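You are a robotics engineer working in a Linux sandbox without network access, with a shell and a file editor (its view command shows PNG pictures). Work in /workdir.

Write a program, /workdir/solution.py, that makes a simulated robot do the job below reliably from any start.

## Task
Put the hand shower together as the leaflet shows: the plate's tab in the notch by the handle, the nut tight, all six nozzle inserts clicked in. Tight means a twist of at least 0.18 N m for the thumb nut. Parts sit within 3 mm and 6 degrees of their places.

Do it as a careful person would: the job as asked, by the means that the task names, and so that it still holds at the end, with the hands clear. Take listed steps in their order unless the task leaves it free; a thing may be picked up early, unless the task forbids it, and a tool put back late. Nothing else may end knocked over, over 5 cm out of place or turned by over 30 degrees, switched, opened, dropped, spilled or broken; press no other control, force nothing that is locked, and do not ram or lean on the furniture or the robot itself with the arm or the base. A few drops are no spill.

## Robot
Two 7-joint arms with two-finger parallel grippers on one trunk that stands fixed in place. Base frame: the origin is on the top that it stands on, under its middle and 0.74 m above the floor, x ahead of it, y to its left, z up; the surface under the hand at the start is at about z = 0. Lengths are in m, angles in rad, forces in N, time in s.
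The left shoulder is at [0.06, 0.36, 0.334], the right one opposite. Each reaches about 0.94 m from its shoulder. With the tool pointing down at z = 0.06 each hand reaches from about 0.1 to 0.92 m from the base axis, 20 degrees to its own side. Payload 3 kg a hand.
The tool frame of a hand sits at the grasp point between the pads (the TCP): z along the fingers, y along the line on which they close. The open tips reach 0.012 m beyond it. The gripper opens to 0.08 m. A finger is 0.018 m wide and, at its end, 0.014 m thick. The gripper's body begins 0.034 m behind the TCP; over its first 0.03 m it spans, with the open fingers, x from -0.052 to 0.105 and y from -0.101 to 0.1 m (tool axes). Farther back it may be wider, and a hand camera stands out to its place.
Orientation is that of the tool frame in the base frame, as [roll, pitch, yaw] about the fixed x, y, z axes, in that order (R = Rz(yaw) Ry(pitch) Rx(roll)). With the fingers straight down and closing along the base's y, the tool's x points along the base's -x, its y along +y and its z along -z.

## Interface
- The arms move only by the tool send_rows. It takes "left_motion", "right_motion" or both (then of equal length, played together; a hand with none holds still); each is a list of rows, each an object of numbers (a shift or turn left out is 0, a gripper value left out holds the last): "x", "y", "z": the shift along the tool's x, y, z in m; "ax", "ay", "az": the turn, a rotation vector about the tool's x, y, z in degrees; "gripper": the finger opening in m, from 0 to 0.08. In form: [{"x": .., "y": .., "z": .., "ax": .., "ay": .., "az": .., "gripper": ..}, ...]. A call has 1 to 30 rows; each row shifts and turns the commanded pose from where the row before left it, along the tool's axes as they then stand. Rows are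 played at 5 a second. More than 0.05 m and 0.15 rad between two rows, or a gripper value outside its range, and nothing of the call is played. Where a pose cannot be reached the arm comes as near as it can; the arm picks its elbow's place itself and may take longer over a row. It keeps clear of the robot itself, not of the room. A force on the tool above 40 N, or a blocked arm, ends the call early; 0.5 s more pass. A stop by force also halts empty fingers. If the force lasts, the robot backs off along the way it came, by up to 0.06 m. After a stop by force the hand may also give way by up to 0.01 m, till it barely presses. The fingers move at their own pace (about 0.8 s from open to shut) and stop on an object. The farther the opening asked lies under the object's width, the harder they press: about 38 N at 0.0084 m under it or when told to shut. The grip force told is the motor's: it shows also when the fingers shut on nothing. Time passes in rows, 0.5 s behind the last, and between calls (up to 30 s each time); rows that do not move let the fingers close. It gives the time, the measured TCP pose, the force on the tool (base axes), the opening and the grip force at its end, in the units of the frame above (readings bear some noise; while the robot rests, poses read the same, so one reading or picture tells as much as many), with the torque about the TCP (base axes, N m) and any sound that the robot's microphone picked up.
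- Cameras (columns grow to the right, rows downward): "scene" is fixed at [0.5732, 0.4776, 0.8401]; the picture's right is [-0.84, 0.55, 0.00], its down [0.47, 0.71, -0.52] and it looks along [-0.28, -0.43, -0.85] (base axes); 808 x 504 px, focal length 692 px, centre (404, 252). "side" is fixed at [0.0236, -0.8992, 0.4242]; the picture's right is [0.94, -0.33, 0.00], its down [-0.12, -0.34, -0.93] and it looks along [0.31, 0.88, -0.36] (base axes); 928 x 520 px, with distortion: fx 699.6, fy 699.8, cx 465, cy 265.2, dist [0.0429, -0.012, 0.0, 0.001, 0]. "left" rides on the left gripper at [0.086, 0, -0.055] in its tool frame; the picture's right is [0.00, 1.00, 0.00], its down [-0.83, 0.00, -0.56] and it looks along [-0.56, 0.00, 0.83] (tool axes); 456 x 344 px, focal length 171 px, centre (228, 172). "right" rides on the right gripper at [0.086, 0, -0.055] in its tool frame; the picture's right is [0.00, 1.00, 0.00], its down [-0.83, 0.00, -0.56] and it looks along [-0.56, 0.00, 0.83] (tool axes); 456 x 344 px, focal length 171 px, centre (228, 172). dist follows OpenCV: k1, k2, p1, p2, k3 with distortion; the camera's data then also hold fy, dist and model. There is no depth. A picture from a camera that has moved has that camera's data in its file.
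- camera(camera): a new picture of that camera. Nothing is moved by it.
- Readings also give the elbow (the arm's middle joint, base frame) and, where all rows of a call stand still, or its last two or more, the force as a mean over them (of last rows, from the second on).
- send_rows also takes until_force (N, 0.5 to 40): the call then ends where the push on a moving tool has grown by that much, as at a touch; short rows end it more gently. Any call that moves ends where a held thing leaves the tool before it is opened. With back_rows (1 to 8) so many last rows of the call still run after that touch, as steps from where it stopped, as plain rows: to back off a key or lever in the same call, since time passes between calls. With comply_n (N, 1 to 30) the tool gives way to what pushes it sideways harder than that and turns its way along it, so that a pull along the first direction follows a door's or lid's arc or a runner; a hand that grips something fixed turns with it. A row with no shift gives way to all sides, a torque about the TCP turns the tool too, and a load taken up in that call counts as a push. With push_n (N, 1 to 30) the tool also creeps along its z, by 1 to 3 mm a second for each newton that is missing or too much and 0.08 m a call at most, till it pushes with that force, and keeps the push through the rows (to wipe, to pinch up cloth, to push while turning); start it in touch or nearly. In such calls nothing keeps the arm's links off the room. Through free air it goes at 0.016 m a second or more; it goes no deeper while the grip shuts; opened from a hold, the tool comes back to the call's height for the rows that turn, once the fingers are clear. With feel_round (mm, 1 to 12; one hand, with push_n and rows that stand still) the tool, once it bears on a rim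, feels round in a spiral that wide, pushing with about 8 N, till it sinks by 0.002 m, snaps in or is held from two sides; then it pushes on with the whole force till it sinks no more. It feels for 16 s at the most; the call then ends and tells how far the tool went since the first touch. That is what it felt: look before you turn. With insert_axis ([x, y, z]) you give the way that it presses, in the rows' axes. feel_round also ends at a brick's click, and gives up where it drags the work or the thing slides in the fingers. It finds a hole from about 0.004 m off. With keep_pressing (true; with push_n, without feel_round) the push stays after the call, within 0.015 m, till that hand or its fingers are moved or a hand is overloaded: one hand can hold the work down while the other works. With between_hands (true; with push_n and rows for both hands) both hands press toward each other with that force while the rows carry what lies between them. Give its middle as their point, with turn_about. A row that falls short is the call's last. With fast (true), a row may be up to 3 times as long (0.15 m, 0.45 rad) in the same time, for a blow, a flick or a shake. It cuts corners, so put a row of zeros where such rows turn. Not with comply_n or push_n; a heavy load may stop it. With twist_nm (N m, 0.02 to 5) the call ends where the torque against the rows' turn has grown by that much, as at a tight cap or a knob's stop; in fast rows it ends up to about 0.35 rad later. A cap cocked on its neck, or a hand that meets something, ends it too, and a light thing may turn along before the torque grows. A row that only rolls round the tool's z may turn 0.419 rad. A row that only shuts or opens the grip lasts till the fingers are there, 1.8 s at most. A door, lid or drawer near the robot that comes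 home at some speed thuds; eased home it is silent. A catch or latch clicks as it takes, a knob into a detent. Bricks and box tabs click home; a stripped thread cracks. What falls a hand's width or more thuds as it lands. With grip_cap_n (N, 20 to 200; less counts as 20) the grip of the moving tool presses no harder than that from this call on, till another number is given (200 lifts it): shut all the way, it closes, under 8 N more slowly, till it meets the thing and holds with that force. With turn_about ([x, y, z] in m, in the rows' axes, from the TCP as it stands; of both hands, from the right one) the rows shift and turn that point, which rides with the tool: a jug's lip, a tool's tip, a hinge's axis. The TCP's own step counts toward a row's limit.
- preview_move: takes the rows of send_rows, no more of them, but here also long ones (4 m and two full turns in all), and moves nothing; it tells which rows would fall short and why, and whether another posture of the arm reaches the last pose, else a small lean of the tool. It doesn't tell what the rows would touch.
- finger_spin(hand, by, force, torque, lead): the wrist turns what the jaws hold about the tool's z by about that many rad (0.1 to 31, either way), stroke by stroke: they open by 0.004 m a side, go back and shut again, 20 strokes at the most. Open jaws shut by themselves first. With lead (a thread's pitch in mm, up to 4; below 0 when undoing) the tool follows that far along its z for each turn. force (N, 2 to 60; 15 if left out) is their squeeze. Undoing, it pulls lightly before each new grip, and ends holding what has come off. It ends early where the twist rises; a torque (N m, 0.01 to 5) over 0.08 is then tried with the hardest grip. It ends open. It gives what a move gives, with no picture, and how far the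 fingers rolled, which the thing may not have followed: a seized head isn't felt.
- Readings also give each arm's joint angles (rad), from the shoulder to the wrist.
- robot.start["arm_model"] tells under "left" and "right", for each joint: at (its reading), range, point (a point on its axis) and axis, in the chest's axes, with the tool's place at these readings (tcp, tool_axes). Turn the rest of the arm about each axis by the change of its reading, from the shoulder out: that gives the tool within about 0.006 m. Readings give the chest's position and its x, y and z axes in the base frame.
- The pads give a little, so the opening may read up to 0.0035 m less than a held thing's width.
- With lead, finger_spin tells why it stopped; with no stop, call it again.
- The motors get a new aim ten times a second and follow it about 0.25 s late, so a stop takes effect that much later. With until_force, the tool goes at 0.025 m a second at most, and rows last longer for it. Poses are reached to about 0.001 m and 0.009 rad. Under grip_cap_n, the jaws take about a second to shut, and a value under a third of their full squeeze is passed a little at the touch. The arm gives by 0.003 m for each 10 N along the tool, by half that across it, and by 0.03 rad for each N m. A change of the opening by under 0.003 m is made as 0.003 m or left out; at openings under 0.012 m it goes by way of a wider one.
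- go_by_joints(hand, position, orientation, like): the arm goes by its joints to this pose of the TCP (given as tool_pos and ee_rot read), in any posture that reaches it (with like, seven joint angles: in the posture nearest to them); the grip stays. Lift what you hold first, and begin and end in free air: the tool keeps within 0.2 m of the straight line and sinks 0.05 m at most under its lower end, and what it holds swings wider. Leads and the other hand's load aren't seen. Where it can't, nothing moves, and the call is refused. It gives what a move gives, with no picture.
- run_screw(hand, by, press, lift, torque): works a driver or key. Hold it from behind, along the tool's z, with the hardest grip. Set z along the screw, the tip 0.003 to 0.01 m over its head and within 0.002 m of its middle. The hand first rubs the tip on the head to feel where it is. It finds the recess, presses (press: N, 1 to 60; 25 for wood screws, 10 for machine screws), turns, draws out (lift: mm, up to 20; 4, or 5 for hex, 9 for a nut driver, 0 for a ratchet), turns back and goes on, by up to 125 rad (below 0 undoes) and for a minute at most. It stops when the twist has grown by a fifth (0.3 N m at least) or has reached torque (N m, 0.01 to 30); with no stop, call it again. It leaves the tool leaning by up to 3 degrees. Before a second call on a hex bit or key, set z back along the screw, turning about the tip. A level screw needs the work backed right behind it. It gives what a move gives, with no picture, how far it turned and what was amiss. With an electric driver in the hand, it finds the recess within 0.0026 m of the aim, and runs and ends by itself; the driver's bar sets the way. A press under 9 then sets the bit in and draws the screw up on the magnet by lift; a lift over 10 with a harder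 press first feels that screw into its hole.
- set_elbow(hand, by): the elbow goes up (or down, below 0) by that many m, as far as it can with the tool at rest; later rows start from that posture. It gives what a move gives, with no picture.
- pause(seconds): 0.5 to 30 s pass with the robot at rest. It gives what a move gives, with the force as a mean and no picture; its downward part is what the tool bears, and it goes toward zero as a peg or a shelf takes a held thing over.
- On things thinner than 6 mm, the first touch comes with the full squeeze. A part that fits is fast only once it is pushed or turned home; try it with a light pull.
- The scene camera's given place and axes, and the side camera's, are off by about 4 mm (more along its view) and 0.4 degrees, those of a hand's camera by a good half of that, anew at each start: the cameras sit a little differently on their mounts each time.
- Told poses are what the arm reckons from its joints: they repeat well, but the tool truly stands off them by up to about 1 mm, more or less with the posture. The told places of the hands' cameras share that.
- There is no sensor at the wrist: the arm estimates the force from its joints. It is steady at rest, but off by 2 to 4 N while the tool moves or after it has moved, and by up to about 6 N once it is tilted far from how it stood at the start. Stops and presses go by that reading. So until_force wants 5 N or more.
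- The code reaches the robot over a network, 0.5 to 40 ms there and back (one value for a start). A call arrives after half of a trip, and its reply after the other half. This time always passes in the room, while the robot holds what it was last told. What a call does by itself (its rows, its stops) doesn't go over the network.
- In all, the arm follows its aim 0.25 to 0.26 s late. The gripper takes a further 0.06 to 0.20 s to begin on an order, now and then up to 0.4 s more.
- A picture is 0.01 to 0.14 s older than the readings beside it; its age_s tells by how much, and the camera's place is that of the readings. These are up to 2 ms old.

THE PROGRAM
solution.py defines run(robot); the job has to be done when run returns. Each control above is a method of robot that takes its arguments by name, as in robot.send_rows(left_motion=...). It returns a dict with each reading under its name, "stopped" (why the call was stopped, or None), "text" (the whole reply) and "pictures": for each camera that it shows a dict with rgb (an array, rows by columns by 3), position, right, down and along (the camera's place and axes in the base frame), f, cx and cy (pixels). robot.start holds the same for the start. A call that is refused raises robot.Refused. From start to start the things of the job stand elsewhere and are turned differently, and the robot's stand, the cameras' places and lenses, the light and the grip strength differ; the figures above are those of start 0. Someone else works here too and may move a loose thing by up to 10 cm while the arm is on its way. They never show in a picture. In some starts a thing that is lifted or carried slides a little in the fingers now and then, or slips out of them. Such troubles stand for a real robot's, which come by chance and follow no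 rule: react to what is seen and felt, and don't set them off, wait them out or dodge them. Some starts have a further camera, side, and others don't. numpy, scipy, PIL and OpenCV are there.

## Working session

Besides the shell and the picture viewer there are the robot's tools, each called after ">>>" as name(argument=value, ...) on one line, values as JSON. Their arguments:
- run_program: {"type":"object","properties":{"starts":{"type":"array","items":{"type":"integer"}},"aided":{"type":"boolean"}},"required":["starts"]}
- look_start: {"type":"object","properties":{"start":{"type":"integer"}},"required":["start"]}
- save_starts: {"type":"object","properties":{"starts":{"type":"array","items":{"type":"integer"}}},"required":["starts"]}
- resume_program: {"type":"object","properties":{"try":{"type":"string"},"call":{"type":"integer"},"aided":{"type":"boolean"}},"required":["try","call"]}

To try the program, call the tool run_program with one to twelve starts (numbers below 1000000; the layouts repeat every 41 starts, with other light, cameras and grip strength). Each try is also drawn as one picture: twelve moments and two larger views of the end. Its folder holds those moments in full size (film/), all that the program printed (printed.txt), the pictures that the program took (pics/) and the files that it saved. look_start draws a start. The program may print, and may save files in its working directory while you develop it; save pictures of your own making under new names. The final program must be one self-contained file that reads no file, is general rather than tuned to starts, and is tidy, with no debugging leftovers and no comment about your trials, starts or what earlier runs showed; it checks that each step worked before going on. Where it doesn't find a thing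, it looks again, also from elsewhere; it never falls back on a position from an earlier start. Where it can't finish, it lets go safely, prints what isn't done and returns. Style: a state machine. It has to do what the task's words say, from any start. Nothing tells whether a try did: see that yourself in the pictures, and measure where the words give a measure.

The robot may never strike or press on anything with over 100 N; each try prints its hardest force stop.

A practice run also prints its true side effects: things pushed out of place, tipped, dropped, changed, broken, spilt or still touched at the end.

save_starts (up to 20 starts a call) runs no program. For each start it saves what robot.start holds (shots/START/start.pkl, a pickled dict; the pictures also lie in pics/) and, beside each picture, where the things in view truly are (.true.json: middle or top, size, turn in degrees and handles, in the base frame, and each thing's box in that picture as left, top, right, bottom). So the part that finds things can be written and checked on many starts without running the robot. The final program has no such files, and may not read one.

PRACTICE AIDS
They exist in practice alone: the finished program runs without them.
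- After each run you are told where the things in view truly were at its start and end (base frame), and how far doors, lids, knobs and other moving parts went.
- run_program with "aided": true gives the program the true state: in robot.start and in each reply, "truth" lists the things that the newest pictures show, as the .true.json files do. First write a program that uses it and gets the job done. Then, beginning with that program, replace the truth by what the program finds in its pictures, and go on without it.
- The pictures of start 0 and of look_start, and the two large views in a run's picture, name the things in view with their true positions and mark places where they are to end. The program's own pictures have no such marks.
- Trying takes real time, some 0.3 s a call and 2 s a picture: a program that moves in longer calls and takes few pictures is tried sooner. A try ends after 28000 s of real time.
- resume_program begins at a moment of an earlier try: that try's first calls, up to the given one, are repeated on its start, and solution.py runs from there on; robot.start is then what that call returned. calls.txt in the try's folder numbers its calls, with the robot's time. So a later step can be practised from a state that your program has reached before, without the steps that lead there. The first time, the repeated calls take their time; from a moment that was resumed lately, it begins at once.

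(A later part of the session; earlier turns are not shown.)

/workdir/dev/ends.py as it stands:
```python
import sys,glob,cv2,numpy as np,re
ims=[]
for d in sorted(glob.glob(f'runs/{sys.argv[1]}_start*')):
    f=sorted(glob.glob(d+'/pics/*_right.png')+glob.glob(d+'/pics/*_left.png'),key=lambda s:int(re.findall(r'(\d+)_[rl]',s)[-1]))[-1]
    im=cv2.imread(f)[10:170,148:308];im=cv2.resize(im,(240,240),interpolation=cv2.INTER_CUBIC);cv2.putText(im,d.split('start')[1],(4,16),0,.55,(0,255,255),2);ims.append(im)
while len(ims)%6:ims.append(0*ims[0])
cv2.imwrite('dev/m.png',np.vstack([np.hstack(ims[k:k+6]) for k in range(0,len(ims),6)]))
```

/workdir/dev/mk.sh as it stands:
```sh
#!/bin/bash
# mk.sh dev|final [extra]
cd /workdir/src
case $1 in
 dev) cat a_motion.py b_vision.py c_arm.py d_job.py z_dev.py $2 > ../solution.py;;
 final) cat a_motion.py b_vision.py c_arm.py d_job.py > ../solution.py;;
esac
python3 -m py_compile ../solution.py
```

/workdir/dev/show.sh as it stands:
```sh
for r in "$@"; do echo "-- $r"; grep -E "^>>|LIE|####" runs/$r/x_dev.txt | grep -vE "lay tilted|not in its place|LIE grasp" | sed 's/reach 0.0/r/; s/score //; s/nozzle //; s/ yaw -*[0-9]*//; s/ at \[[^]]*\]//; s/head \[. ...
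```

>>> run_program(starts=[12,39,22,3,8], aided=true)

```text
start 12: the program ran to its end; ended at 846 s after 626 calls; force stops 0; side effects: hs nozzle2 is still touched; picture: runs/060_start12/film.png
truly, at the start (base frame, m): shower body middle [0.216, -0.274, 0.028], turned -89.0 degrees; flow disc middle [0.164, -0.09, 0.005], turned -59.0 degrees; rotor middle [0.325, 0.055, 0.006], turned -91.0 degrees; face plate middle [0.372, -0.092, 0.01], turned -43.0 degrees; spray ring middle [0.294, 0.129, 0.004], turned -117.0 degrees; nozzle insert middle [0.349, -0.425, 0.015], turned -90.0 degrees; nozzle insert middle [0.349, -0.48, 0.015], turned -90.0 degrees; nozzle insert middle [0.349, -0.535, 0.015], turned -90.0 degrees; nozzle insert middle [0.401, -0.425, 0.015], turned -90.0 degrees; nozzle insert middle [0.401, -0.48, 0.015], turned -90.0 degrees; nozzle insert middle [0.401, -0.535, 0.015], turned -90.0 degrees; thumb nut middle [0.155, -0.455, 0.006], turned -53.0 degrees; leaflet middle [0.597, -0.292, 0.133], turned -94.0 degrees
truly, at the end (base frame, m): shower body middle [0.29, 0.04, 0.028], turned -95.0 degrees; flow disc middle [0.295, 0.113, 0.017], turned -124.0 degrees; rotor middle [0.296, 0.113, 0.027], turned -157.0 degrees; face plate middle [0.296, 0.11, 0.04], turned -94.0 degrees; spray ring middle [0.296, 0.114, 0.044], turned -124.0 degrees; nozzle insert middle [0.349, -0.425, 0.015], turned -90.0 degrees; nozzle insert middle [0.349, -0.48, 0.015], turned -90.0 degrees; nozzle insert middle [0.349, -0.536, 0.078], turned -90.0 degrees; nozzle insert middle [0.401, -0.425, 0.015], turned -90.0 degrees; nozzle insert middle [0.401, -0.48, 0.015], turned -90.0 degrees; nozzle insert middle [0.401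, -0.535, 0.015], turned -90.0 degrees; thumb nut middle [0.296, 0.113, 0.055], turned 114.0 degrees; leaflet middle [0.597, -0.292, 0.133], turned -94.0 degrees

start 39: the program ran to its end; ended at 994 s after 700 calls; force stops 0; side effects: hs nozzle4 is still touched; picture: runs/060_start39/film.png
truly, at the start (base frame, m): shower body middle [0.231, -0.274, 0.028], turned -98.0 degrees; flow disc middle [0.163, -0.075, 0.005], turned -103.0 degrees; rotor middle [0.092, 0.046, 0.006], turned -58.0 degrees; face plate middle [0.347, -0.018, 0.01], turned -65.0 degrees; spray ring middle [0.199, 0.073, 0.004], turned -99.0 degrees; nozzle insert middle [0.349, -0.375, 0.015], turned -90.0 degrees; nozzle insert middle [0.349, -0.43, 0.015], turned -90.0 degrees; nozzle insert middle [0.349, -0.485, 0.015], turned -90.0 degrees; nozzle insert middle [0.401, -0.375, 0.015], turned -90.0 degrees; nozzle insert middle [0.401, -0.43, 0.015], turned -90.0 degrees; nozzle insert middle [0.401, -0.485, 0.015], turned -90.0 degrees; thumb nut middle [0.166, -0.458, 0.006], turned -76.0 degrees; leaflet middle [0.583, -0.095, 0.133], turned -80.0 degrees
truly, at the end (base frame, m): shower body middle [0.291, 0.039, 0.028], turned -98.0 degrees; flow disc middle [0.301, 0.111, 0.017], turned -118.0 degrees; rotor middle [0.301, 0.111, 0.027], turned -117.0 degrees; face plate middle [0.301, 0.108, 0.04], turned -98.0 degrees; spray ring middle [0.301, 0.112, 0.044], turned -111.0 degrees; nozzle insert middle [0.349, -0.375, 0.015], turned -90.0 degrees; nozzle insert middle [0.349, -0.43, 0.015], turned -90.0 degrees; nozzle insert middle [0.349, -0.485, 0.015], turned -90.0 degrees; nozzle insert middle [0.401, -0.375, 0.015], turned -90.0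 degrees; nozzle insert middle [0.4, -0.43, 0.077], turned -90.0 degrees; nozzle insert middle [0.401, -0.485, 0.015], turned -90.0 degrees; thumb nut middle [0.301, 0.111, 0.055], turned 97.0 degrees; leaflet middle [0.583, -0.095, 0.133], turned -80.0 degrees

start 22: the program ran to its end; ended at 833 s after 585 calls; force stops 0; side effects: hs nozzle0 is still touched; picture: runs/060_start22/film.png
truly, at the start (base frame, m): shower body middle [0.19, -0.191, 0.028], turned -96.0 degrees; flow disc middle [0.161, 0.045, 0.005], turned -130.0 degrees; rotor middle [0.173, 0.146, 0.006], turned -91.0 degrees; face plate middle [0.35, -0.003, 0.01], turned -71.0 degrees; spray ring middle [0.296, 0.161, 0.004], turned -75.0 degrees; nozzle insert middle [0.349, -0.325, 0.015], turned -90.0 degrees; nozzle insert middle [0.349, -0.38, 0.015], turned -90.0 degrees; nozzle insert middle [0.349, -0.435, 0.015], turned -90.0 degrees; nozzle insert middle [0.401, -0.325, 0.015], turned -90.0 degrees; nozzle insert middle [0.401, -0.38, 0.015], turned -90.0 degrees; nozzle insert middle [0.401, -0.435, 0.015], turned -90.0 degrees; thumb nut middle [0.186, -0.366, 0.006], turned -73.0 degrees; leaflet middle [0.571, -0.022, 0.133], turned -82.0 degrees
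truly, at the end (base frame, m): shower body middle [0.279, 0.041, 0.028], turned -108.0 degrees; face plate middle [0.301, 0.106, 0.04], turned -108.0 degrees; spray ring middle [0.302, 0.109, 0.044], turned -146.0 degrees; nozzle insert middle [0.349, -0.325, 0.078], turned -90.0 degrees; nozzle insert middle [0.349, -0.38, 0.015], turned -90.0 degrees; nozzle insert middle [0.349, -0.435, 0.015], turned -90.0 degrees; nozzle insert middle [0.401, -0.325, 0.015], turned -90.0 degrees; nozzle insert middle [0.401, -0.38, 0.015], turned -90.0 degrees; nozzle insert middle [0.401, -0.435, 0.015], turned -90.0 degrees; thumb nut middle [0.301, 0.11, 0.055], turned -74.0 degrees; leaflet middle [0.571, -0.022, 0.133], turned -82.0 degrees

start 3: the program ran to its end; ended at 779 s after 575 calls; force stops 0; side effects: hs nozzle0 is still touched; picture: runs/060_start3/film.png
truly, at the start (base frame, m): shower body middle [0.239, -0.318, 0.028], turned -94.0 degrees; flow disc middle [0.186, -0.105, 0.005], turned -85.0 degrees; rotor middle [0.231, -0.03, 0.006], turned -62.0 degrees; face plate middle [0.376, -0.073, 0.01], turned -75.0 degrees; spray ring middle [0.374, 0.094, 0.004], turned -127.0 degrees; nozzle insert middle [0.349, -0.425, 0.015], turned -90.0 degrees; nozzle insert middle [0.349, -0.48, 0.015], turned -90.0 degrees; nozzle insert middle [0.349, -0.535, 0.015], turned -90.0 degrees; nozzle insert middle [0.401, -0.425, 0.015], turned -90.0 degrees; nozzle insert middle [0.401, -0.48, 0.015], turned -90.0 degrees; nozzle insert middle [0.401, -0.535, 0.015], turned -90.0 degrees; thumb nut middle [0.14, -0.555, 0.006], turned -61.0 degrees; leaflet middle [0.595, -0.285, 0.133], turned -88.0 degrees
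truly, at the end (base frame, m): shower body middle [0.296, 0.036, 0.028], turned -91.0 degrees; flow disc middle [0.298, 0.109, 0.017], turned -52.0 degrees; rotor middle [0.298, 0.109, 0.027], turned -73.0 degrees; face plate middle [0.298, 0.106, 0.04], turned -91.0 degrees; spray ring middle [0.299, 0.109, 0.044], turned 179.0 degrees; nozzle insert middle [0.349, -0.425, 0.077], turned -90.0 degrees; nozzle insert middle [0.349, -0.48, 0.015], turned -90.0 degrees; nozzle insert middle [0.349, -0.535, 0.015], turned -90.0 degrees; nozzle insert middle [0.401, -0.425, 0.015], turned -90.0 degrees; nozzle insert middle [0.401, -0.48, 0.015], turned -90.0 degrees; nozzle insert middle [0.401, -0.535, 0.015], turned -90.0 degrees; thumb nut middle [0.298, 0.109, 0.055], turned -132.0 degrees; leaflet middle [0.595, -0.285, 0.133], turned -88.0 degrees

start 8: the program ran to its end; ended at 1735 s after 1373 calls; force stops 0; side effects: none; picture: runs/060_start8/film.png
truly, at the start (base frame, m): shower body middle [0.292, -0.308, 0.028], turned -81.0 degrees; flow disc middle [0.357, -0.068, 0.005], turned -93.0 degrees; rotor middle [0.319, 0.015, 0.006], turned -115.0 degrees; face plate middle [0.444, 0.063, 0.01], turned -94.0 degrees; spray ring middle [0.276, 0.083, 0.004], turned -103.0 degrees; nozzle insert middle [0.399, -0.375, 0.015], turned -90.0 degrees; nozzle insert middle [0.399, -0.43, 0.015], turned -90.0 degrees; nozzle insert middle [0.399, -0.485, 0.015], turned -90.0 degrees; nozzle insert middle [0.451, -0.375, 0.015], turned -90.0 degrees; nozzle insert middle [0.451, -0.43, 0.015], turned -90.0 degrees; nozzle insert middle [0.451, -0.485, 0.015], turned -90.0 degrees; thumb nut middle [0.317, -0.487, 0.006], turned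 -125.0 degrees; leaflet middle [0.606, -0.244, 0.133], turned -87.0 degrees
truly, at the end (base frame, m): shower body middle [0.3, 0.043, 0.028], turned -86.0 degrees; flow disc middle [0.295, 0.115, 0.017], turned -114.0 degrees; rotor middle [0.294, 0.115, 0.027], turned -151.0 degrees; face plate middle [0.295, 0.112, 0.04], turned -87.0 degrees; spray ring middle [0.295, 0.115, 0.044], turned -170.0 degrees; nozzle insert middle [0.399, -0.375, 0.015], turned -90.0 degrees; nozzle insert middle [0.399, -0.43, 0.015], turned -90.0 degrees; nozzle insert middle [0.399, -0.485, 0.015], turned -90.0 degrees; nozzle insert middle [0.451, -0.375, 0.015], turned -90.0 degrees; nozzle insert middle [0.451, -0.43, 0.015], turned -90.0 degrees; nozzle insert middle [0.451, -0.485, 0.015], turned -90.0 degrees; thumb nut middle [0.107, 0.285, 0.017], turned 176.0 degrees
Not done: thumb nut, nozzle insert, nozzle insert, nozzle insert, nozzle insert, nozzle insert, nozzle insert
```

```bash
cd /workdir; N=14 bash dev/show.sh 060_start12 060_start39 060_start22 060_start3 | grep -v fitted; N=50 bash dev/show.sh 060_start8 | grep -v fitted
```

```text
-- 060_start12
>> the thumb nut lay upside down
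>> pick: no grip on the thumb nut: 0.000 apart
>> pick: the thumb nut is no longer there
>> the thumb nut lay upside down
#### drop n of thumb nut 
 LIE 54+4 thing r3 0.88 tilt 0 | true off [0 0 1] tilt 0 h 167
#### drop h of thumb nut 
 LIE 66+4 thing r3 0.74 tilt 0 | true off [1 0 1] tilt 0 h 51
 LIE 71+4 thing r75 0.75 tilt 0 | true off [1 0 2] tilt 0 h 52
 LIE 71+4 thing r6 0.95 tilt 0 | true off [0 0 2] tilt 0 h 52
-- 060_start39
>> lift_out: no grip on the rotor: 0.000 apart
>> lift_out: the rotor is no longer there
>> the thumb nut lay upside down
#### drop n of thumb nut 
 LIE 52+4 thing r3 0.88 tilt 0 | true off [-1 0 1] tilt 0 h 141
#### drop h of thumb nut 
 LIE 65+4 thing r75 0.67 tilt 90 | true off [105 -73 -41] tilt 0 h 180
 LIE 65+4 thing r6 0.73 tilt 15 | true off [ 137 -135 -42] tilt 0 h 180
 LIE 69+4 thing r3 0.84 tilt 0 | true off [-1 1 1] tilt 0 h 180
#### drop n of thumb nut 
-- 060_start22
>> the thumb nut lay upside down
#### drop n of thumb nut 
 LIE 45+4 thing r3 0.90 tilt 0 | true off [1 0 1] tilt 0 h 103
#### drop h of thumb nut 
 LIE 58+4 thing r75 0.66 tilt 90 | true off [ 12 -21 4] tilt 16 h 32
 LIE 58+4 thing r6 0.90 tilt 11 | true off [-1 -1 -1] tilt 16 h 32
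 LIE 62+4 thing r3 0.90 tilt 0 | true off [ 0 -1 1] tilt 0 h 141
#### drop n of thumb nut 
 LIE 74+4 thing r3 0.89 tilt 0 | true off [ 1 -1 1] tilt 0 h 137
-- 060_start3
>> the thumb nut lay upside down
#### drop n of thumb nut 
 LIE 45+4 thing r3 0.90 tilt 0 | true off [ 0 -1 1] tilt 0 h 93
#### drop h of thumb nut 
 LIE 57+4 thing r3 0.71 tilt 90 | true off [-5 6 -2] tilt 0 h 50
 LIE 61+4 thing r3 0.64 tilt 90 | true off [-2 -3 -1] tilt 0 h 50
 LIE 66+4 thing r75 0.73 tilt 90 | true off [-5 2 -1] tilt 0 h 50
 LIE 66+4 thing r6 0.97 tilt 0 | true off [0 0 2] tilt 0 h 50
 LIE 70+4 thing r3 0.87 tilt 0 | true off [1 0 1] tilt 0 h 134
#### drop n of thumb nut 
-- 060_start8
>> the thumb nut lay upside down
>> pick: no grip on the thumb nut: 0.000 apart
>> pick: the thumb nut is no longer there
#### drop n of thumb nut 
 LIE 54+4 thing r3 0.85 tilt 0 | true off [1 0 2] tilt 0 h 170
#### drop h of thumb nut 
 LIE 67+4 thing r75 0.69 tilt 90 | true off [-229 214 -29] tilt 90 h 262
 LIE 67+4 thing r6 0.75 tilt 30 | true off [-220 190 -33] tilt 90 h 262
 LIE 71+4 thing r3 0.59 tilt 90 | true off [-330 661 -14] tilt 90 h 262
 LIE 75+4 thing r3 0.57 tilt 90 | true off [-330 657 -14] tilt 90 h 262
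 LIE 85+4 thing r3 0.67 tilt 90 | true off [-241 198 -30] tilt 90 h 262
 LIE 90+4 thing r75 0.71 tilt 90 | true off [-145 159 -30] tilt 90 h 262
 LIE 90+4 thing r6 0.73 tilt 15 | true off [-217 163 -31] tilt 90 h 262
 LIE 94+4 thing r3 0.67 tilt 90 | true off [-235 149 -30] tilt 90 h 262
 LIE 104+4 thing r75 0.69 tilt 90 | true off [-242 195 -30] tilt 90 h 263
 LIE 104+4 thing r6 0.74 tilt 30 | true off [-194 149 -34] tilt 90 h 263
 LIE 108+2 thing r3 0.71 tilt 90 | true off [ 79 236 0] tilt 90 h 263
 LIE 110+2 thing r3 0.72 tilt 90 | true off [-454 738 -1] tilt 90 h 263
>> fetch_stray: there is no room for the fingers by the thumb nut
 LIE 117+4 thing r75 0.68 tilt 90 | true off [-146 161 -30] tilt 90 h 263
 LIE 117+4 thing r6 0.77 tilt 18 | true off [-198 150 -32] tilt 90 h 263
 LIE 121+4 thing r3 0.45 tilt 90 | true off [ 67 166 0] tilt 90 h 263
 LIE 130+2 thing r3 0.68 tilt 90 | true off [121 337 0] tilt 90 h 263
 LIE 133+4 thing r75 0.66 tilt 0 | true off [-204 132 -28] tilt 90 h 262
 LIE 133+4 thing r6 0.74 tilt 30 | true off [-193 149 -32] tilt 90 h 262
>> fetch_stray: there is no room for the fingers by the thumb nut
 LIE 142+4 thing r75 0.66 tilt 90 | true off [-202 128 -30] tilt 90 h 263
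 LIE 142+4 thing r6 0.72 tilt 30 | true off [-213 160 -37] tilt 90 h 263
 LIE 152+4 thing r75 0.68 tilt 90 | true off [-213 132 -29] tilt 90 h 263
 LIE 152+4 thing r6 0.74 tilt 30 | true off [-206 153 -34] tilt 90 h 263
>> fetch_stray: no grip on the thumb nut: 0.000 apart
 LIE 160+4 thing r75 0.67 tilt 90 | true off [-152 148 -29] tilt 90 h 263
 LIE 160+4 thing r6 0.77 tilt 29 | true off [-192 151 -33] tilt 90 h 263
 LIE 164+4 thing r3 0.67 tilt 90 | true off [-246 178 -30] tilt 90 h 263
 LIE 168+4 thing r3 0.67 tilt 90 | true off [-154 212 -30] tilt 90 h 263
 LIE 178+4 thing r75 0.69 tilt 90 | true off [-155 145 -30] tilt 90 h 263
 LIE 178+4 thing r6 0.72 tilt 15 | true off [-218 163 -30] tilt 90 h 263
>> fetch_stray: no grip on the thumb nut: 0.000 apart
 LIE 186+4 thing r75 0.67 tilt 90 | true off [-174 193 -42] tilt 90 h 263
 LIE 186+4 thing r6 0.73 tilt 30 | true off [-194 149 -33] tilt 90 h 263
 LIE 197+4 thing r75 0.70 tilt 90 | true off [-154 145 -30] tilt 90 h 263
 LIE 197+4 thing r6 0.74 tilt 30 | true off [-193 148 -34] tilt 90 h 263
 LIE 201+4 thing r3 0.66 tilt 90 | true off [-234 209 -30] tilt 90 h 263
 LIE 205+4 thing r3 0.59 tilt 90 | true off [-341 647 -14] tilt 90 h 263
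>> fetch_stray: no grip on the thumb nut: 0.000 apart
 LIE 214+4 thing r3 0.45 tilt 0 | true off [ 80 204 11] tilt 90 h 263
```

```bash
cd /workdir; bash dev/mk.sh final; cp solution.py sol_v061.py; cp -r src src_v061; wc -l solution.py; awk 'length>120' solution.py | wc -l; python3 -m pyflakes solution.py 2>&1 | head; grep -nE "open\(|truth|pickle|import os|x_dev" solution.py | grep -v "\.open(\|def open"
```

```text
1633 solution.py
0
python3.13: No module named pyflakes
```

>>> run_program(starts=[164,165,166,167,168,169,170,171,172,173,174,175])

```text
start 164: the program ran to its end; ended at 659 s after 528 calls; force stops 0; side effects: none; picture: runs/061_start164/film.png
truly, at the start (base frame, m): shower body middle [0.19, -0.091, 0.028], turned -67.0 degrees; flow disc middle [0.197, 0.118, 0.005], turned -68.0 degrees; face plate middle [0.346, 0.177, 0.01], turned -63.0 degrees; spray ring middle [0.336, 0.31, 0.004], turned -118.0 degrees; nozzle insert middle [0.349, -0.225, 0.015], turned -90.0 degrees; nozzle insert middle [0.349, -0.28, 0.015], turned -90.0 degrees; nozzle insert middle [0.349, -0.335, 0.015], turned -90.0 degrees; nozzle insert middle [0.401, -0.225, 0.015], turned -90.0 degrees; nozzle insert middle [0.401, -0.28, 0.015], turned -90.0 degrees; nozzle insert middle [0.401, -0.335, 0.015], turned -90.0 degrees; thumb nut middle [0.255, -0.373, 0.006], turned -75.0 degrees; leaflet middle [0.561, -0.108, 0.133], turned -85.0 degrees
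truly, at the end (base frame, m): shower body middle [0.26, 0.052, 0.028], turned -129.0 degrees; flow disc middle [0.306, 0.109, 0.017], turned -71.0 degrees; face plate middle [0.304, 0.106, 0.04], turned -129.0 degrees; spray ring middle [0.307, 0.109, 0.044], turned -61.0 degrees; nozzle insert middle [0.3, 0.071, 0.041], turned 65.0 degrees; nozzle insert middle [0.342, 0.122, 0.041], turned 80.0 degrees; nozzle insert middle [0.277, 0.133, 0.041], turned -144.0 degrees; nozzle insert middle [0.336, 0.085, 0.041], turned 20.0 degrees; nozzle insert middle [0.313, 0.146, 0.041], turned -9.0 degrees; nozzle insert middle [0.271, 0.096, 0.041], turned -28.0 degrees; thumb nut middle [0.306, 0.109, 0.055], turned -173.0 degrees
flow disc fitted
rotor fitted
face plate fitted
spray ring fitted
lift_out: the fingers do not get round the thumb nut
lift_out: the thumb nut is no longer there
thumb nut fitted
nozzle insert fitted
nozzle insert fitted
nozzle insert fitted
nozzle insert fitted
nozzle insert fitted
nozzle insert fitted
The hand shower is put together.

start 165: the program ran to its end; ended at 598 s after 463 calls; force stops 0; side effects: none; picture: runs/061_start165/film.png
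truly, at the start (base frame, m): shower body middle [0.227, -0.261, 0.028], turned -93.0 degrees; flow disc middle [0.109, -0.134, 0.005], turned -118.0 degrees; rotor middle [0.137, -0.061, 0.006], turned -59.0 degrees; face plate middle [0.352, -0.022, 0.01], turned -70.0 degrees; spray ring middle [0.186, 0.015, 0.004], turned -86.0 degrees; nozzle insert middle [0.349, -0.425, 0.015], turned -90.0 degrees; nozzle insert middle [0.349, -0.48, 0.015], turned -90.0 degrees; nozzle insert middle [0.349, -0.535, 0.015], turned -90.0 degrees; nozzle insert middle [0.401, -0.425, 0.015], turned -90.0 degrees; nozzle insert middle [0.401, -0.48, 0.015], turned -90.0 degrees; nozzle insert middle [0.401, -0.535, 0.015], turned -90.0 degrees; thumb nut middle [0.236, -0.49, 0.006], turned -104.0 degrees; leaflet middle [0.567, -0.184, 0.133], turned -93.0 degrees
truly, at the end (base frame, m): shower body middle [0.292, 0.04, 0.028], turned -102.0 degrees; flow disc middle [0.307, 0.112, 0.017], turned -62.0 degrees; rotor middle [0.308, 0.112, 0.027], turned -6.0 degrees; face plate middle [0.307, 0.108, 0.04], turned -102.0 degrees; spray ring middle [0.308, 0.111, 0.044], turned -87.0 degrees; nozzle insert middle [0.283, 0.083, 0.041], turned 138.0 degrees; nozzle insert middle [0.296, 0.148, 0.041], turned 5.0 degrees; nozzle insert middle [0.345, 0.104, 0.041], turned 93.0 degrees; nozzle insert middle [0.32, 0.075, 0.041], turned -42.0 degrees; nozzle insert middle [0.271, 0.119, 0.041], turned 64.0 degrees; nozzle insert middle [0.333, 0.14, 0.041], turned -53.0 degrees; thumb nut middle [0.308, 0.111, 0.055], turned -145.0 degrees
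flow disc fitted
rotor fitted
pick: the face plate has moved
pick: the face plate has moved
face plate fitted
spray ring fitted
thumb nut fitted
nozzle insert fitted
nozzle insert fitted
nozzle insert fitted
nozzle insert fitted
nozzle insert fitted
nozzle insert fitted
The hand shower is put together.

start 166: the program ran to its end; ended at 629 s after 495 calls; force stops 0; side effects: none; picture: runs/061_start166/film.png
truly, at the start (base frame, m): shower body middle [0.203, -0.208, 0.028], turned -90.0 degrees; flow disc middle [0.205, 0.03, 0.005], turned -102.0 degrees; rotor middle [0.113, 0.091, 0.006], turned -90.0 degrees; face plate middle [0.339, 0.073, 0.01], turned -102.0 degrees; spray ring middle [0.396, 0.209, 0.004], turned -98.0 degrees; nozzle insert middle [0.349, -0.325, 0.015], turned -90.0 degrees; nozzle insert middle [0.349, -0.38, 0.015], turned -90.0 degrees; nozzle insert middle [0.349, -0.435, 0.015], turned -90.0 degrees; nozzle insert middle [0.401, -0.325, 0.015], turned -90.0 degrees; nozzle insert middle [0.401, -0.38, 0.015], turned -90.0 degrees; nozzle insert middle [0.401, -0.435, 0.015], turned -90.0 degrees; thumb nut middle [0.213, -0.471, 0.006], turned -109.0 degrees; leaflet middle [0.602, -0.083, 0.133], turned -93.0 degrees
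truly, at the end (base frame, m): shower body middle [0.277, 0.04, 0.028], turned -108.0 degrees; flow disc middle [0.3, 0.109, 0.017], turned -119.0 degrees; rotor middle [0.3, 0.109, 0.027], turned -62.0 degrees; face plate middle [0.299, 0.106, 0.04], turned -107.0 degrees; spray ring middle [0.3, 0.11, 0.044], turned -143.0 degrees; nozzle insert middle [0.292, 0.147, 0.041], turned -179.0 degrees; nozzle insert middle [0.336, 0.099, 0.041], turned -119.0 degrees; nozzle insert middle [0.272, 0.084, 0.041], turned 75.0 degrees; nozzle insert middle [0.309, 0.073, 0.041], turned -45.0 degrees; nozzle insert middle [0.328, 0.136, 0.041], turned 42.0 degrees; nozzle insert middle [0.264, 0.121, 0.041], turned -92.0 degrees; thumb nut middle [0.3, 0.11, 0.055], turned 27.0 degrees
flow disc fitted
rotor fitted
face plate fitted
spray ring fitted
pick: no grip on the thumb nut: the fingers are 0.000 apart
pick: the thumb nut is no longer there
thumb nut fitted
nozzle insert fitted
nozzle insert fitted
nozzle insert fitted
nozzle insert fitted
nozzle insert fitted
nozzle insert fitted
The hand shower is put together.

start 167: the program ran to its end; ended at 544 s after 422 calls; force stops 0; side effects: none; picture: runs/061_start167/film.png
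truly, at the start (base frame, m): shower body middle [0.239, -0.318, 0.028], turned -94.0 degrees; flow disc middle [0.186, -0.105, 0.005], turned -85.0 degrees; rotor middle [0.231, -0.03, 0.006], turned -62.0 degrees; face plate middle [0.376, -0.072, 0.01], turned -75.0 degrees; spray ring middle [0.374, 0.094, 0.004], turned -127.0 degrees; nozzle insert middle [0.349, -0.425, 0.015], turned -90.0 degrees; nozzle insert middle [0.349, -0.48, 0.015], turned -90.0 degrees; nozzle insert middle [0.349, -0.535, 0.015], turned -90.0 degrees; nozzle insert middle [0.401, -0.425, 0.015], turned -90.0 degrees; nozzle insert middle [0.401, -0.48, 0.015], turned -90.0 degrees; nozzle insert middle [0.401, -0.535, 0.015], turned -90.0 degrees; thumb nut middle [0.14, -0.555, 0.006], turned -61.0 degrees; leaflet middle [0.595, -0.285, 0.133], turned -88.0 degrees
truly, at the end (base frame, m): shower body middle [0.286, 0.035, 0.028], turned -98.0 degrees; flow disc middle [0.296, 0.107, 0.017], turned -59.0 degrees; rotor middle [0.296, 0.107, 0.027], turned -110.0 degrees; face plate middle [0.295, 0.104, 0.04], turned -97.0 degrees; spray ring middle [0.297, 0.107, 0.044], turned 159.0 degrees; nozzle insert middle [0.258, 0.112, 0.041], turned -171.0 degrees; nozzle insert middle [0.319, 0.138, 0.041], turned 38.0 degrees; nozzle insert middle [0.311, 0.072, 0.041], turned 8.0 degrees; nozzle insert middle [0.273, 0.077, 0.041], turned 53.0 degrees; nozzle insert middle [0.281, 0.142, 0.041], turned -52.0 degrees; nozzle insert middle [0.334, 0.103, 0.041], turned 68.0 degrees; thumb nut middle [0.296, 0.108, 0.055], turned -97.0 degrees
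flow disc fitted
rotor fitted
face plate fitted
spray ring fitted
thumb nut fitted
nozzle insert fitted
nozzle insert fitted
nozzle insert fitted
nozzle insert fitted
nozzle insert fitted
nozzle insert fitted
The hand shower is put together.

start 168: the program ran to its end; ended at 552 s after 425 calls; force stops 0; side effects: none; picture: runs/061_start168/film.png
truly, at the start (base frame, m): shower body middle [0.253, -0.334, 0.028], turned -90.0 degrees; flow disc middle [0.142, -0.063, 0.005], turned -60.0 degrees; rotor middle [0.182, 0.027, 0.006], turned -76.0 degrees; face plate middle [0.353, -0.034, 0.01], turned -56.0 degrees; spray ring middle [0.269, 0.098, 0.004], turned -114.0 degrees; nozzle insert middle [0.349, -0.425, 0.015], turned -90.0 degrees; nozzle insert middle [0.349, -0.48, 0.015], turned -90.0 degrees; nozzle insert middle [0.349, -0.535, 0.015], turned -90.0 degrees; nozzle insert middle [0.401, -0.425, 0.015], turned -90.0 degrees; nozzle insert middle [0.401, -0.48, 0.015], turned -90.0 degrees; nozzle insert middle [0.401, -0.535, 0.015], turned -90.0 degrees; thumb nut middle [0.147, -0.51, 0.006], turned -108.0 degrees; leaflet middle [0.604, -0.224, 0.133], turned -91.0 degrees
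truly, at the end (base frame, m): shower body middle [0.296, 0.042, 0.028], turned -95.0 degrees; face plate middle [0.302, 0.112, 0.04], turned -95.0 degrees; spray ring middle [0.303, 0.115, 0.044], turned -173.0 degrees; nozzle insert middle [0.318, 0.081, 0.041], turned 114.0 degrees; nozzle insert middle [0.264, 0.118, 0.041], turned -81.0 degrees; nozzle insert middle [0.324, 0.146, 0.041], turned -50.0 degrees; nozzle insert middle [0.34, 0.112, 0.041], turned 55.0 degrees; nozzle insert middle [0.281, 0.084, 0.041], turned -4.0 degrees; nozzle insert middle [0.286, 0.149, 0.041], turned 11.0 degrees; thumb nut middle [0.302, 0.115, 0.055], turned -117.0 degrees
flow disc fitted
rotor fitted
face plate fitted
spray ring fitted
thumb nut fitted
nozzle insert fitted
nozzle insert fitted
nozzle insert fitted
nozzle insert fitted
nozzle insert fitted
nozzle insert fitted
The hand shower is put together.

start 169: the program ran to its end; ended at 598 s after 452 calls; force stops 0; side effects: none; picture: runs/061_start169/film.png
truly, at the start (base frame, m): shower body middle [0.233, -0.307, 0.028], turned -85.0 degrees; flow disc middle [0.258, -0.046, 0.005], turned -105.0 degrees; rotor middle [0.113, 0.033, 0.006], turned -76.0 degrees; face plate middle [0.402, 0.017, 0.01], turned -86.0 degrees; spray ring middle [0.221, 0.071, 0.004], turned -105.0 degrees; nozzle insert middle [0.349, -0.375, 0.015], turned -90.0 degrees; nozzle insert middle [0.349, -0.43, 0.015], turned -90.0 degrees; nozzle insert middle [0.349, -0.485, 0.015], turned -90.0 degrees; nozzle insert middle [0.401, -0.375, 0.015], turned -90.0 degrees; nozzle insert middle [0.401, -0.43, 0.015], turned -90.0 degrees; nozzle insert middle [0.401, -0.485, 0.015], turned -90.0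 degrees; thumb nut middle [0.122, -0.49, 0.006], turned -108.0 degrees; leaflet middle [0.586, -0.193, 0.133], turned -91.0 degrees
truly, at the end (base frame, m): shower body middle [0.296, 0.038, 0.028], turned -100.0 degrees; flow disc middle [0.308, 0.11, 0.017], turned -92.0 degrees; face plate middle [0.308, 0.107, 0.04], turned -99.0 degrees; spray ring middle [0.308, 0.111, 0.044], turned -135.0 degrees; nozzle insert middle [0.322, 0.075, 0.041], turned 78.0 degrees; nozzle insert middle [0.332, 0.14, 0.041], turned 84.0 degrees; nozzle insert middle [0.295, 0.146, 0.041], turned -9.0 degrees; nozzle insert middle [0.346, 0.105, 0.041], turned -113.0 degrees; nozzle insert middle [0.284, 0.081, 0.041], turned -109.0 degrees; nozzle insert middle [0.271, 0.117, 0.041], turned 67.0 degrees; thumb nut middle [0.308, 0.11, 0.055], turned -146.0 degrees
flow disc fitted
rotor fitted
face plate fitted
spray ring fitted
thumb nut fitted
nozzle insert fitted
nozzle insert fitted
nozzle insert fitted
nozzle insert fitted
nozzle insert fitted
nozzle insert fitted
The hand shower is put together.

start 170: the program ran to its end; ended at 592 s after 463 calls; force stops 0; side effects: none; picture: runs/061_start170/film.png
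truly, at the start (base frame, m): shower body middle [0.2, -0.258, 0.028], turned -90.0 degrees; flow disc middle [0.225, -0.067, 0.005], turned -124.0 degrees; rotor middle [0.144, -0.048, 0.006], turned -70.0 degrees; face plate middle [0.359, 0.042, 0.01], turned -80.0 degrees; spray ring middle [0.218, 0.141, 0.004], turned -103.0 degrees; nozzle insert middle [0.349, -0.375, 0.015], turned -90.0 degrees; nozzle insert middle [0.349, -0.43, 0.015], turned -90.0 degrees; nozzle insert middle [0.349, -0.485, 0.015], turned -90.0 degrees; nozzle insert middle [0.401, -0.375, 0.015], turned -90.0 degrees; nozzle insert middle [0.401, -0.43, 0.015], turned -90.0 degrees; nozzle insert middle [0.401, -0.485, 0.015], turned -90.0 degrees; thumb nut middle [0.212, -0.428, 0.006], turned -65.0 degrees; leaflet middle [0.561, -0.048, 0.133], turned -95.0 degrees
truly, at the end (base frame, m): shower body middle [0.281, 0.041, 0.028], turned -105.0 degrees; flow disc middle [0.301, 0.112, 0.017], turned -154.0 degrees; rotor middle [0.301, 0.112, 0.027], turned -86.0 degrees; face plate middle [0.3, 0.109, 0.04], turned -105.0 degrees; spray ring middle [0.301, 0.112, 0.044], turned 62.0 degrees; nozzle insert middle [0.311, 0.075, 0.041], turned 73.0 degrees; nozzle insert middle [0.291, 0.149, 0.041], turned -172.0 degrees; nozzle insert middle [0.264, 0.122, 0.041], turned 45.0 degrees; nozzle insert middle [0.338, 0.102, 0.041], turned -73.0 degrees; nozzle insert middle [0.328, 0.139, 0.041], turned 45.0 degrees; nozzle insert middle [0.274, 0.085, 0.041], turned -75.0 degrees; thumb nut middle [0.301, 0.112, 0.055], turned -148.0 degrees
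flow disc fitted
rotor fitted
the plate's tab has missed the notch
face plate fitted
spray ring fitted
thumb nut fitted
nozzle insert fitted
nozzle insert fitted
nozzle insert fitted
nozzle insert fitted
nozzle insert fitted
nozzle insert fitted
The hand shower is put together.

start 171: the program ran to its end; ended at 675 s after 503 calls; force stops 0; side effects: none; picture: runs/061_start171/film.png
truly, at the start (base frame, m): shower body middle [0.217, -0.281, 0.028], turned -110.0 degrees; flow disc middle [0.144, -0.059, 0.005], turned -115.0 degrees; rotor middle [0.249, -0.038, 0.006], turned -77.0 degrees; face plate middle [0.361, -0.042, 0.01], turned -32.0 degrees; spray ring middle [0.369, 0.084, 0.004], turned -97.0 degrees; nozzle insert middle [0.349, -0.425, 0.015], turned -90.0 degrees; nozzle insert middle [0.349, -0.48, 0.015], turned -90.0 degrees; nozzle insert middle [0.349, -0.535, 0.015], turned -90.0 degrees; nozzle insert middle [0.401, -0.425, 0.015], turned -90.0 degrees; nozzle insert middle [0.401, -0.48, 0.015], turned -90.0 degrees; nozzle insert middle [0.401, -0.535, 0.015], turned -90.0 degrees; thumb nut middle [0.25, -0.567, 0.006], turned -67.0 degrees; leaflet middle [0.581, -0.281, 0.133], turned -88.0 degrees
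truly, at the end (base frame, m): shower body middle [0.281, 0.045, 0.028], turned -109.0 degrees; flow disc middle [0.305, 0.114, 0.017], turned -54.0 degrees; rotor middle [0.305, 0.114, 0.027], turned -104.0 degrees; face plate middle [0.304, 0.112, 0.04], turned -109.0 degrees; spray ring middle [0.305, 0.115, 0.044], turned -147.0 degrees; nozzle insert middle [0.313, 0.078, 0.041], turned 116.0 degrees; nozzle insert middle [0.269, 0.127, 0.041], turned -94.0 degrees; nozzle insert middle [0.334, 0.14, 0.041], turned -64.0 degrees; nozzle insert middle [0.341, 0.103, 0.041], turned 57.0 degrees; nozzle insert middle [0.277, 0.09, 0.041], turned -19.0 degrees; nozzle insert middle [0.298, 0.152, 0.041], turned 12.0 degrees; thumb nut middle [0.305, 0.114, 0.055], turned 65.0 degrees
flow disc fitted
rotor fitted
face plate fitted
spray ring fitted
pick: no grip on the thumb nut: the fingers are 0.000 apart
pick: the thumb nut is no longer there
thumb nut fitted
nozzle insert fitted
nozzle insert fitted
nozzle insert fitted
nozzle insert fitted
nozzle insert fitted
nozzle insert fitted
The hand shower is put together.

start 172: the program ran to its end; ended at 587 s after 474 calls; force stops 0; side effects: none; picture: runs/061_start172/film.png
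truly, at the start (base frame, m): shower body middle [0.292, -0.308, 0.028], turned -81.0 degrees; flow disc middle [0.357, -0.068, 0.005], turned -93.0 degrees; rotor middle [0.319, 0.015, 0.006], turned -115.0 degrees; face plate middle [0.444, 0.063, 0.01], turned -94.0 degrees; spray ring middle [0.276, 0.083, 0.004], turned -103.0 degrees; nozzle insert middle [0.399, -0.375, 0.015], turned -90.0 degrees; nozzle insert middle [0.399, -0.43, 0.015], turned -90.0 degrees; nozzle insert middle [0.399, -0.485, 0.015], turned -90.0 degrees; nozzle insert middle [0.451, -0.375, 0.015], turned -90.0 degrees; nozzle insert middle [0.451, -0.43, 0.015], turned -90.0 degrees; nozzle insert middle [0.451, -0.485, 0.015], turned -90.0 degrees; thumb nut middle [0.317, -0.487, 0.006], turned -125.0 degrees; leaflet middle [0.606, -0.244, 0.133], turned -87.0 degrees
truly, at the end (base frame, m): shower body middle [0.297, 0.041, 0.028], turned -95.0 degrees; flow disc middle [0.304, 0.113, 0.017], turned -123.0 degrees; rotor middle [0.303, 0.114, 0.027], turned -144.0 degrees; face plate middle [0.304, 0.11, 0.04], turned -96.0 degrees; spray ring middle [0.305, 0.114, 0.044], turned -178.0 degrees; nozzle insert middle [0.32, 0.079, 0.041], turned -17.0 degrees; nozzle insert middle [0.326, 0.144, 0.041], turned 54.0 degrees; nozzle insert middle [0.289, 0.148, 0.041], turned -63.0 degrees; nozzle insert middle [0.342, 0.11, 0.041], turned 72.0 degrees; nozzle insert middle [0.282, 0.083, 0.041], turned -66.0 degrees; nozzle insert middle [0.266, 0.118, 0.041], turned 70.0 degrees; thumb nut middle [0.303, 0.114, 0.055], turned -171.0 degrees
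flow disc fitted
rotor fitted
the plate's tab has missed the notch
face plate fitted
spray ring fitted
lift_out: no grip on the thumb nut: the fingers are 0.000 apart
lift_out: the thumb nut is no longer there
thumb nut fitted
nozzle insert fitted
nozzle insert fitted
nozzle insert fitted
nozzle insert fitted
nozzle insert fitted
nozzle insert fitted
The hand shower is put together.

start 173: the program ran to its end; ended at 605 s after 445 calls; force stops 0; side effects: none; picture: runs/061_start173/film.png
truly, at the start (base frame, m): shower body middle [0.232, -0.282, 0.028], turned -100.0 degrees; flow disc middle [0.113, -0.043, 0.005], turned -76.0 degrees; rotor middle [0.137, 0.069, 0.006], turned -73.0 degrees; face plate middle [0.378, 0.062, 0.01], turned -95.0 degrees; spray ring middle [0.204, 0.155, 0.004], turned -54.0 degrees; nozzle insert middle [0.349, -0.375, 0.015], turned -90.0 degrees; nozzle insert middle [0.349, -0.43, 0.015], turned -90.0 degrees; nozzle insert middle [0.349, -0.485, 0.015], turned -90.0 degrees; nozzle insert middle [0.401, -0.375, 0.015], turned -90.0 degrees; nozzle insert middle [0.401, -0.43, 0.015], turned -90.0 degrees; nozzle insert middle [0.401, -0.485, 0.015], turned -90.0 degrees; thumb nut middle [0.134, -0.508, 0.006], turned -111.0 degrees; leaflet middle [0.593, -0.165, 0.133], turned -89.0 degrees
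truly, at the end (base frame, m): shower body middle [0.286, 0.041, 0.028], turned -104.0 degrees; flow disc middle [0.303, 0.111, 0.017], turned -21.0 degrees; rotor middle [0.303, 0.111, 0.027], turned 11.0 degrees; face plate middle [0.303, 0.108, 0.04], turned -104.0 degrees; spray ring middle [0.304, 0.111, 0.044], turned 109.0 degrees; nozzle insert middle [0.314, 0.075, 0.041], turned 76.0 degrees; nozzle insert middle [0.277, 0.084, 0.041], turned 136.0 degrees; nozzle insert middle [0.293, 0.148, 0.041], turned 47.0 degrees; nozzle insert middle [0.33, 0.139, 0.041], turned -119.0 degrees; nozzle insert middle [0.34, 0.102, 0.041], turned 18.0 degrees; nozzle insert middle [0.267, 0.12, 0.041], turned 47.0 degrees; thumb nut middle [0.303, 0.112, 0.055], turned -136.0 degrees
flow disc fitted
rotor fitted
face plate fitted
spray ring fitted
thumb nut fitted
nozzle insert fitted
nozzle insert fitted
nozzle insert fitted
nozzle insert fitted
nozzle insert fitted
nozzle insert fitted
The hand shower is put together.

start 174: the program ran to its end; ended at 586 s after 445 calls; force stops 0; side effects: none; picture: runs/061_start174/film.png
truly, at the start (base frame, m): shower body middle [0.218, -0.293, 0.028], turned -111.0 degrees; flow disc middle [0.225, -0.049, 0.005], turned -94.0 degrees; rotor middle [0.105, -0.048, 0.006], turned -62.0 degrees; face plate middle [0.375, -0.005, 0.01], turned -85.0 degrees; spray ring middle [0.214, 0.045, 0.004], turned -112.0 degrees; nozzle insert middle [0.349, -0.425, 0.015], turned -90.0 degrees; nozzle insert middle [0.349, -0.48, 0.015], turned -90.0 degrees; nozzle insert middle [0.349, -0.535, 0.015], turned -90.0 degrees; nozzle insert middle [0.401, -0.425, 0.015], turned -90.0 degrees;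 nozzle insert middle [0.401, -0.48, 0.015], turned -90.0 degrees; nozzle insert middle [0.401, -0.535, 0.015], turned -90.0 degrees; thumb nut middle [0.218, -0.479, 0.006], turned -77.0 degrees; leaflet middle [0.584, -0.26, 0.133], turned -95.0 degrees
truly, at the end (base frame, m): shower body middle [0.284, 0.042, 0.028], turned -103.0 degrees; flow disc middle [0.301, 0.114, 0.017], turned -56.0 degrees; rotor middle [0.3, 0.113, 0.027], turned -68.0 degrees; face plate middle [0.3, 0.11, 0.04], turned -102.0 degrees; spray ring middle [0.3, 0.114, 0.044], turned -143.0 degrees; nozzle insert middle [0.312, 0.078, 0.041], turned 94.0 degrees; nozzle insert middle [0.289, 0.15, 0.041], turned 32.0 degrees; nozzle insert middle [0.338, 0.106, 0.041], turned 63.0 degrees; nozzle insert middle [0.275, 0.086, 0.041], turned -56.0 degrees; nozzle insert middle [0.263, 0.122, 0.041], turned 45.0 degrees; nozzle insert middle [0.326, 0.142, 0.041], turned -56.0 degrees; thumb nut middle [0.301, 0.113, 0.055], turned -176.0 degrees
flow disc fitted
rotor fitted
face plate fitted
spray ring fitted
thumb nut fitted
nozzle insert fitted
nozzle insert fitted
nozzle insert fitted
nozzle insert fitted
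nozzle insert fitted
nozzle insert fitted
The hand shower is put together.

start 175: the program ran to its end; ended at 577 s after 449 calls; force stops 0; side effects: none; picture: runs/061_start175/film.png
truly, at the start (base frame, m): shower body middle [0.229, -0.283, 0.028], turned -96.0 degrees; flow disc middle [0.225, -0.039, 0.005], turned -117.0 degrees; rotor middle [0.251, 0.038, 0.006], turned -61.0 degrees; face plate middle [0.38, -0.005, 0.01], turned -85.0 degrees; spray ring middle [0.172, 0.121, 0.004], turned -52.0 degrees; nozzle insert middle [0.349, -0.375, 0.015], turned -90.0 degrees; nozzle insert middle [0.349, -0.43, 0.015], turned -90.0 degrees; nozzle insert middle [0.349, -0.485, 0.015], turned -90.0 degrees; nozzle insert middle [0.401, -0.375, 0.015], turned -90.0 degrees; nozzle insert middle [0.401, -0.43, 0.015], turned -90.0 degrees; nozzle insert middle [0.401, -0.485, 0.015], turned -90.0 degrees; thumb nut middle [0.173, -0.507, 0.006], turned -105.0 degrees; leaflet middle [0.594, -0.215, 0.133], turned -83.0 degrees
truly, at the end (base frame, m): shower body middle [0.284, 0.043, 0.028], turned -102.0 degrees; flow disc middle [0.3, 0.114, 0.017], turned -76.0 degrees; rotor middle [0.3, 0.114, 0.027], turned -127.0 degrees; face plate middle [0.299, 0.111, 0.04], turned -102.0 degrees; spray ring middle [0.3, 0.114, 0.044], turned 8.0 degrees; nozzle insert middle [0.311, 0.078, 0.041], turned 92.0 degrees; nozzle insert middle [0.263, 0.122, 0.041], turned -102.0 degrees; nozzle insert middle [0.325, 0.142, 0.041], turned -73.0 degrees; nozzle insert middle [0.337, 0.106, 0.041], turned 0.0 degrees; nozzle insert middle [0.274, 0.086, 0.041], turned -87.0 degrees; nozzle insert middle [0.288, 0.151, 0.041],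 turned 4.0 degrees; thumb nut middle [0.299, 0.115, 0.055], turned -68.0 degrees
flow disc fitted
rotor fitted
face plate fitted
spray ring fitted
thumb nut fitted
nozzle insert fitted
nozzle insert fitted
nozzle insert fitted
nozzle insert fitted
nozzle insert fitted
nozzle insert fitted
The hand shower is put together.
```

```bash
cd /workdir; python3 dev/ends.py 061
```

```text
(no output)
```

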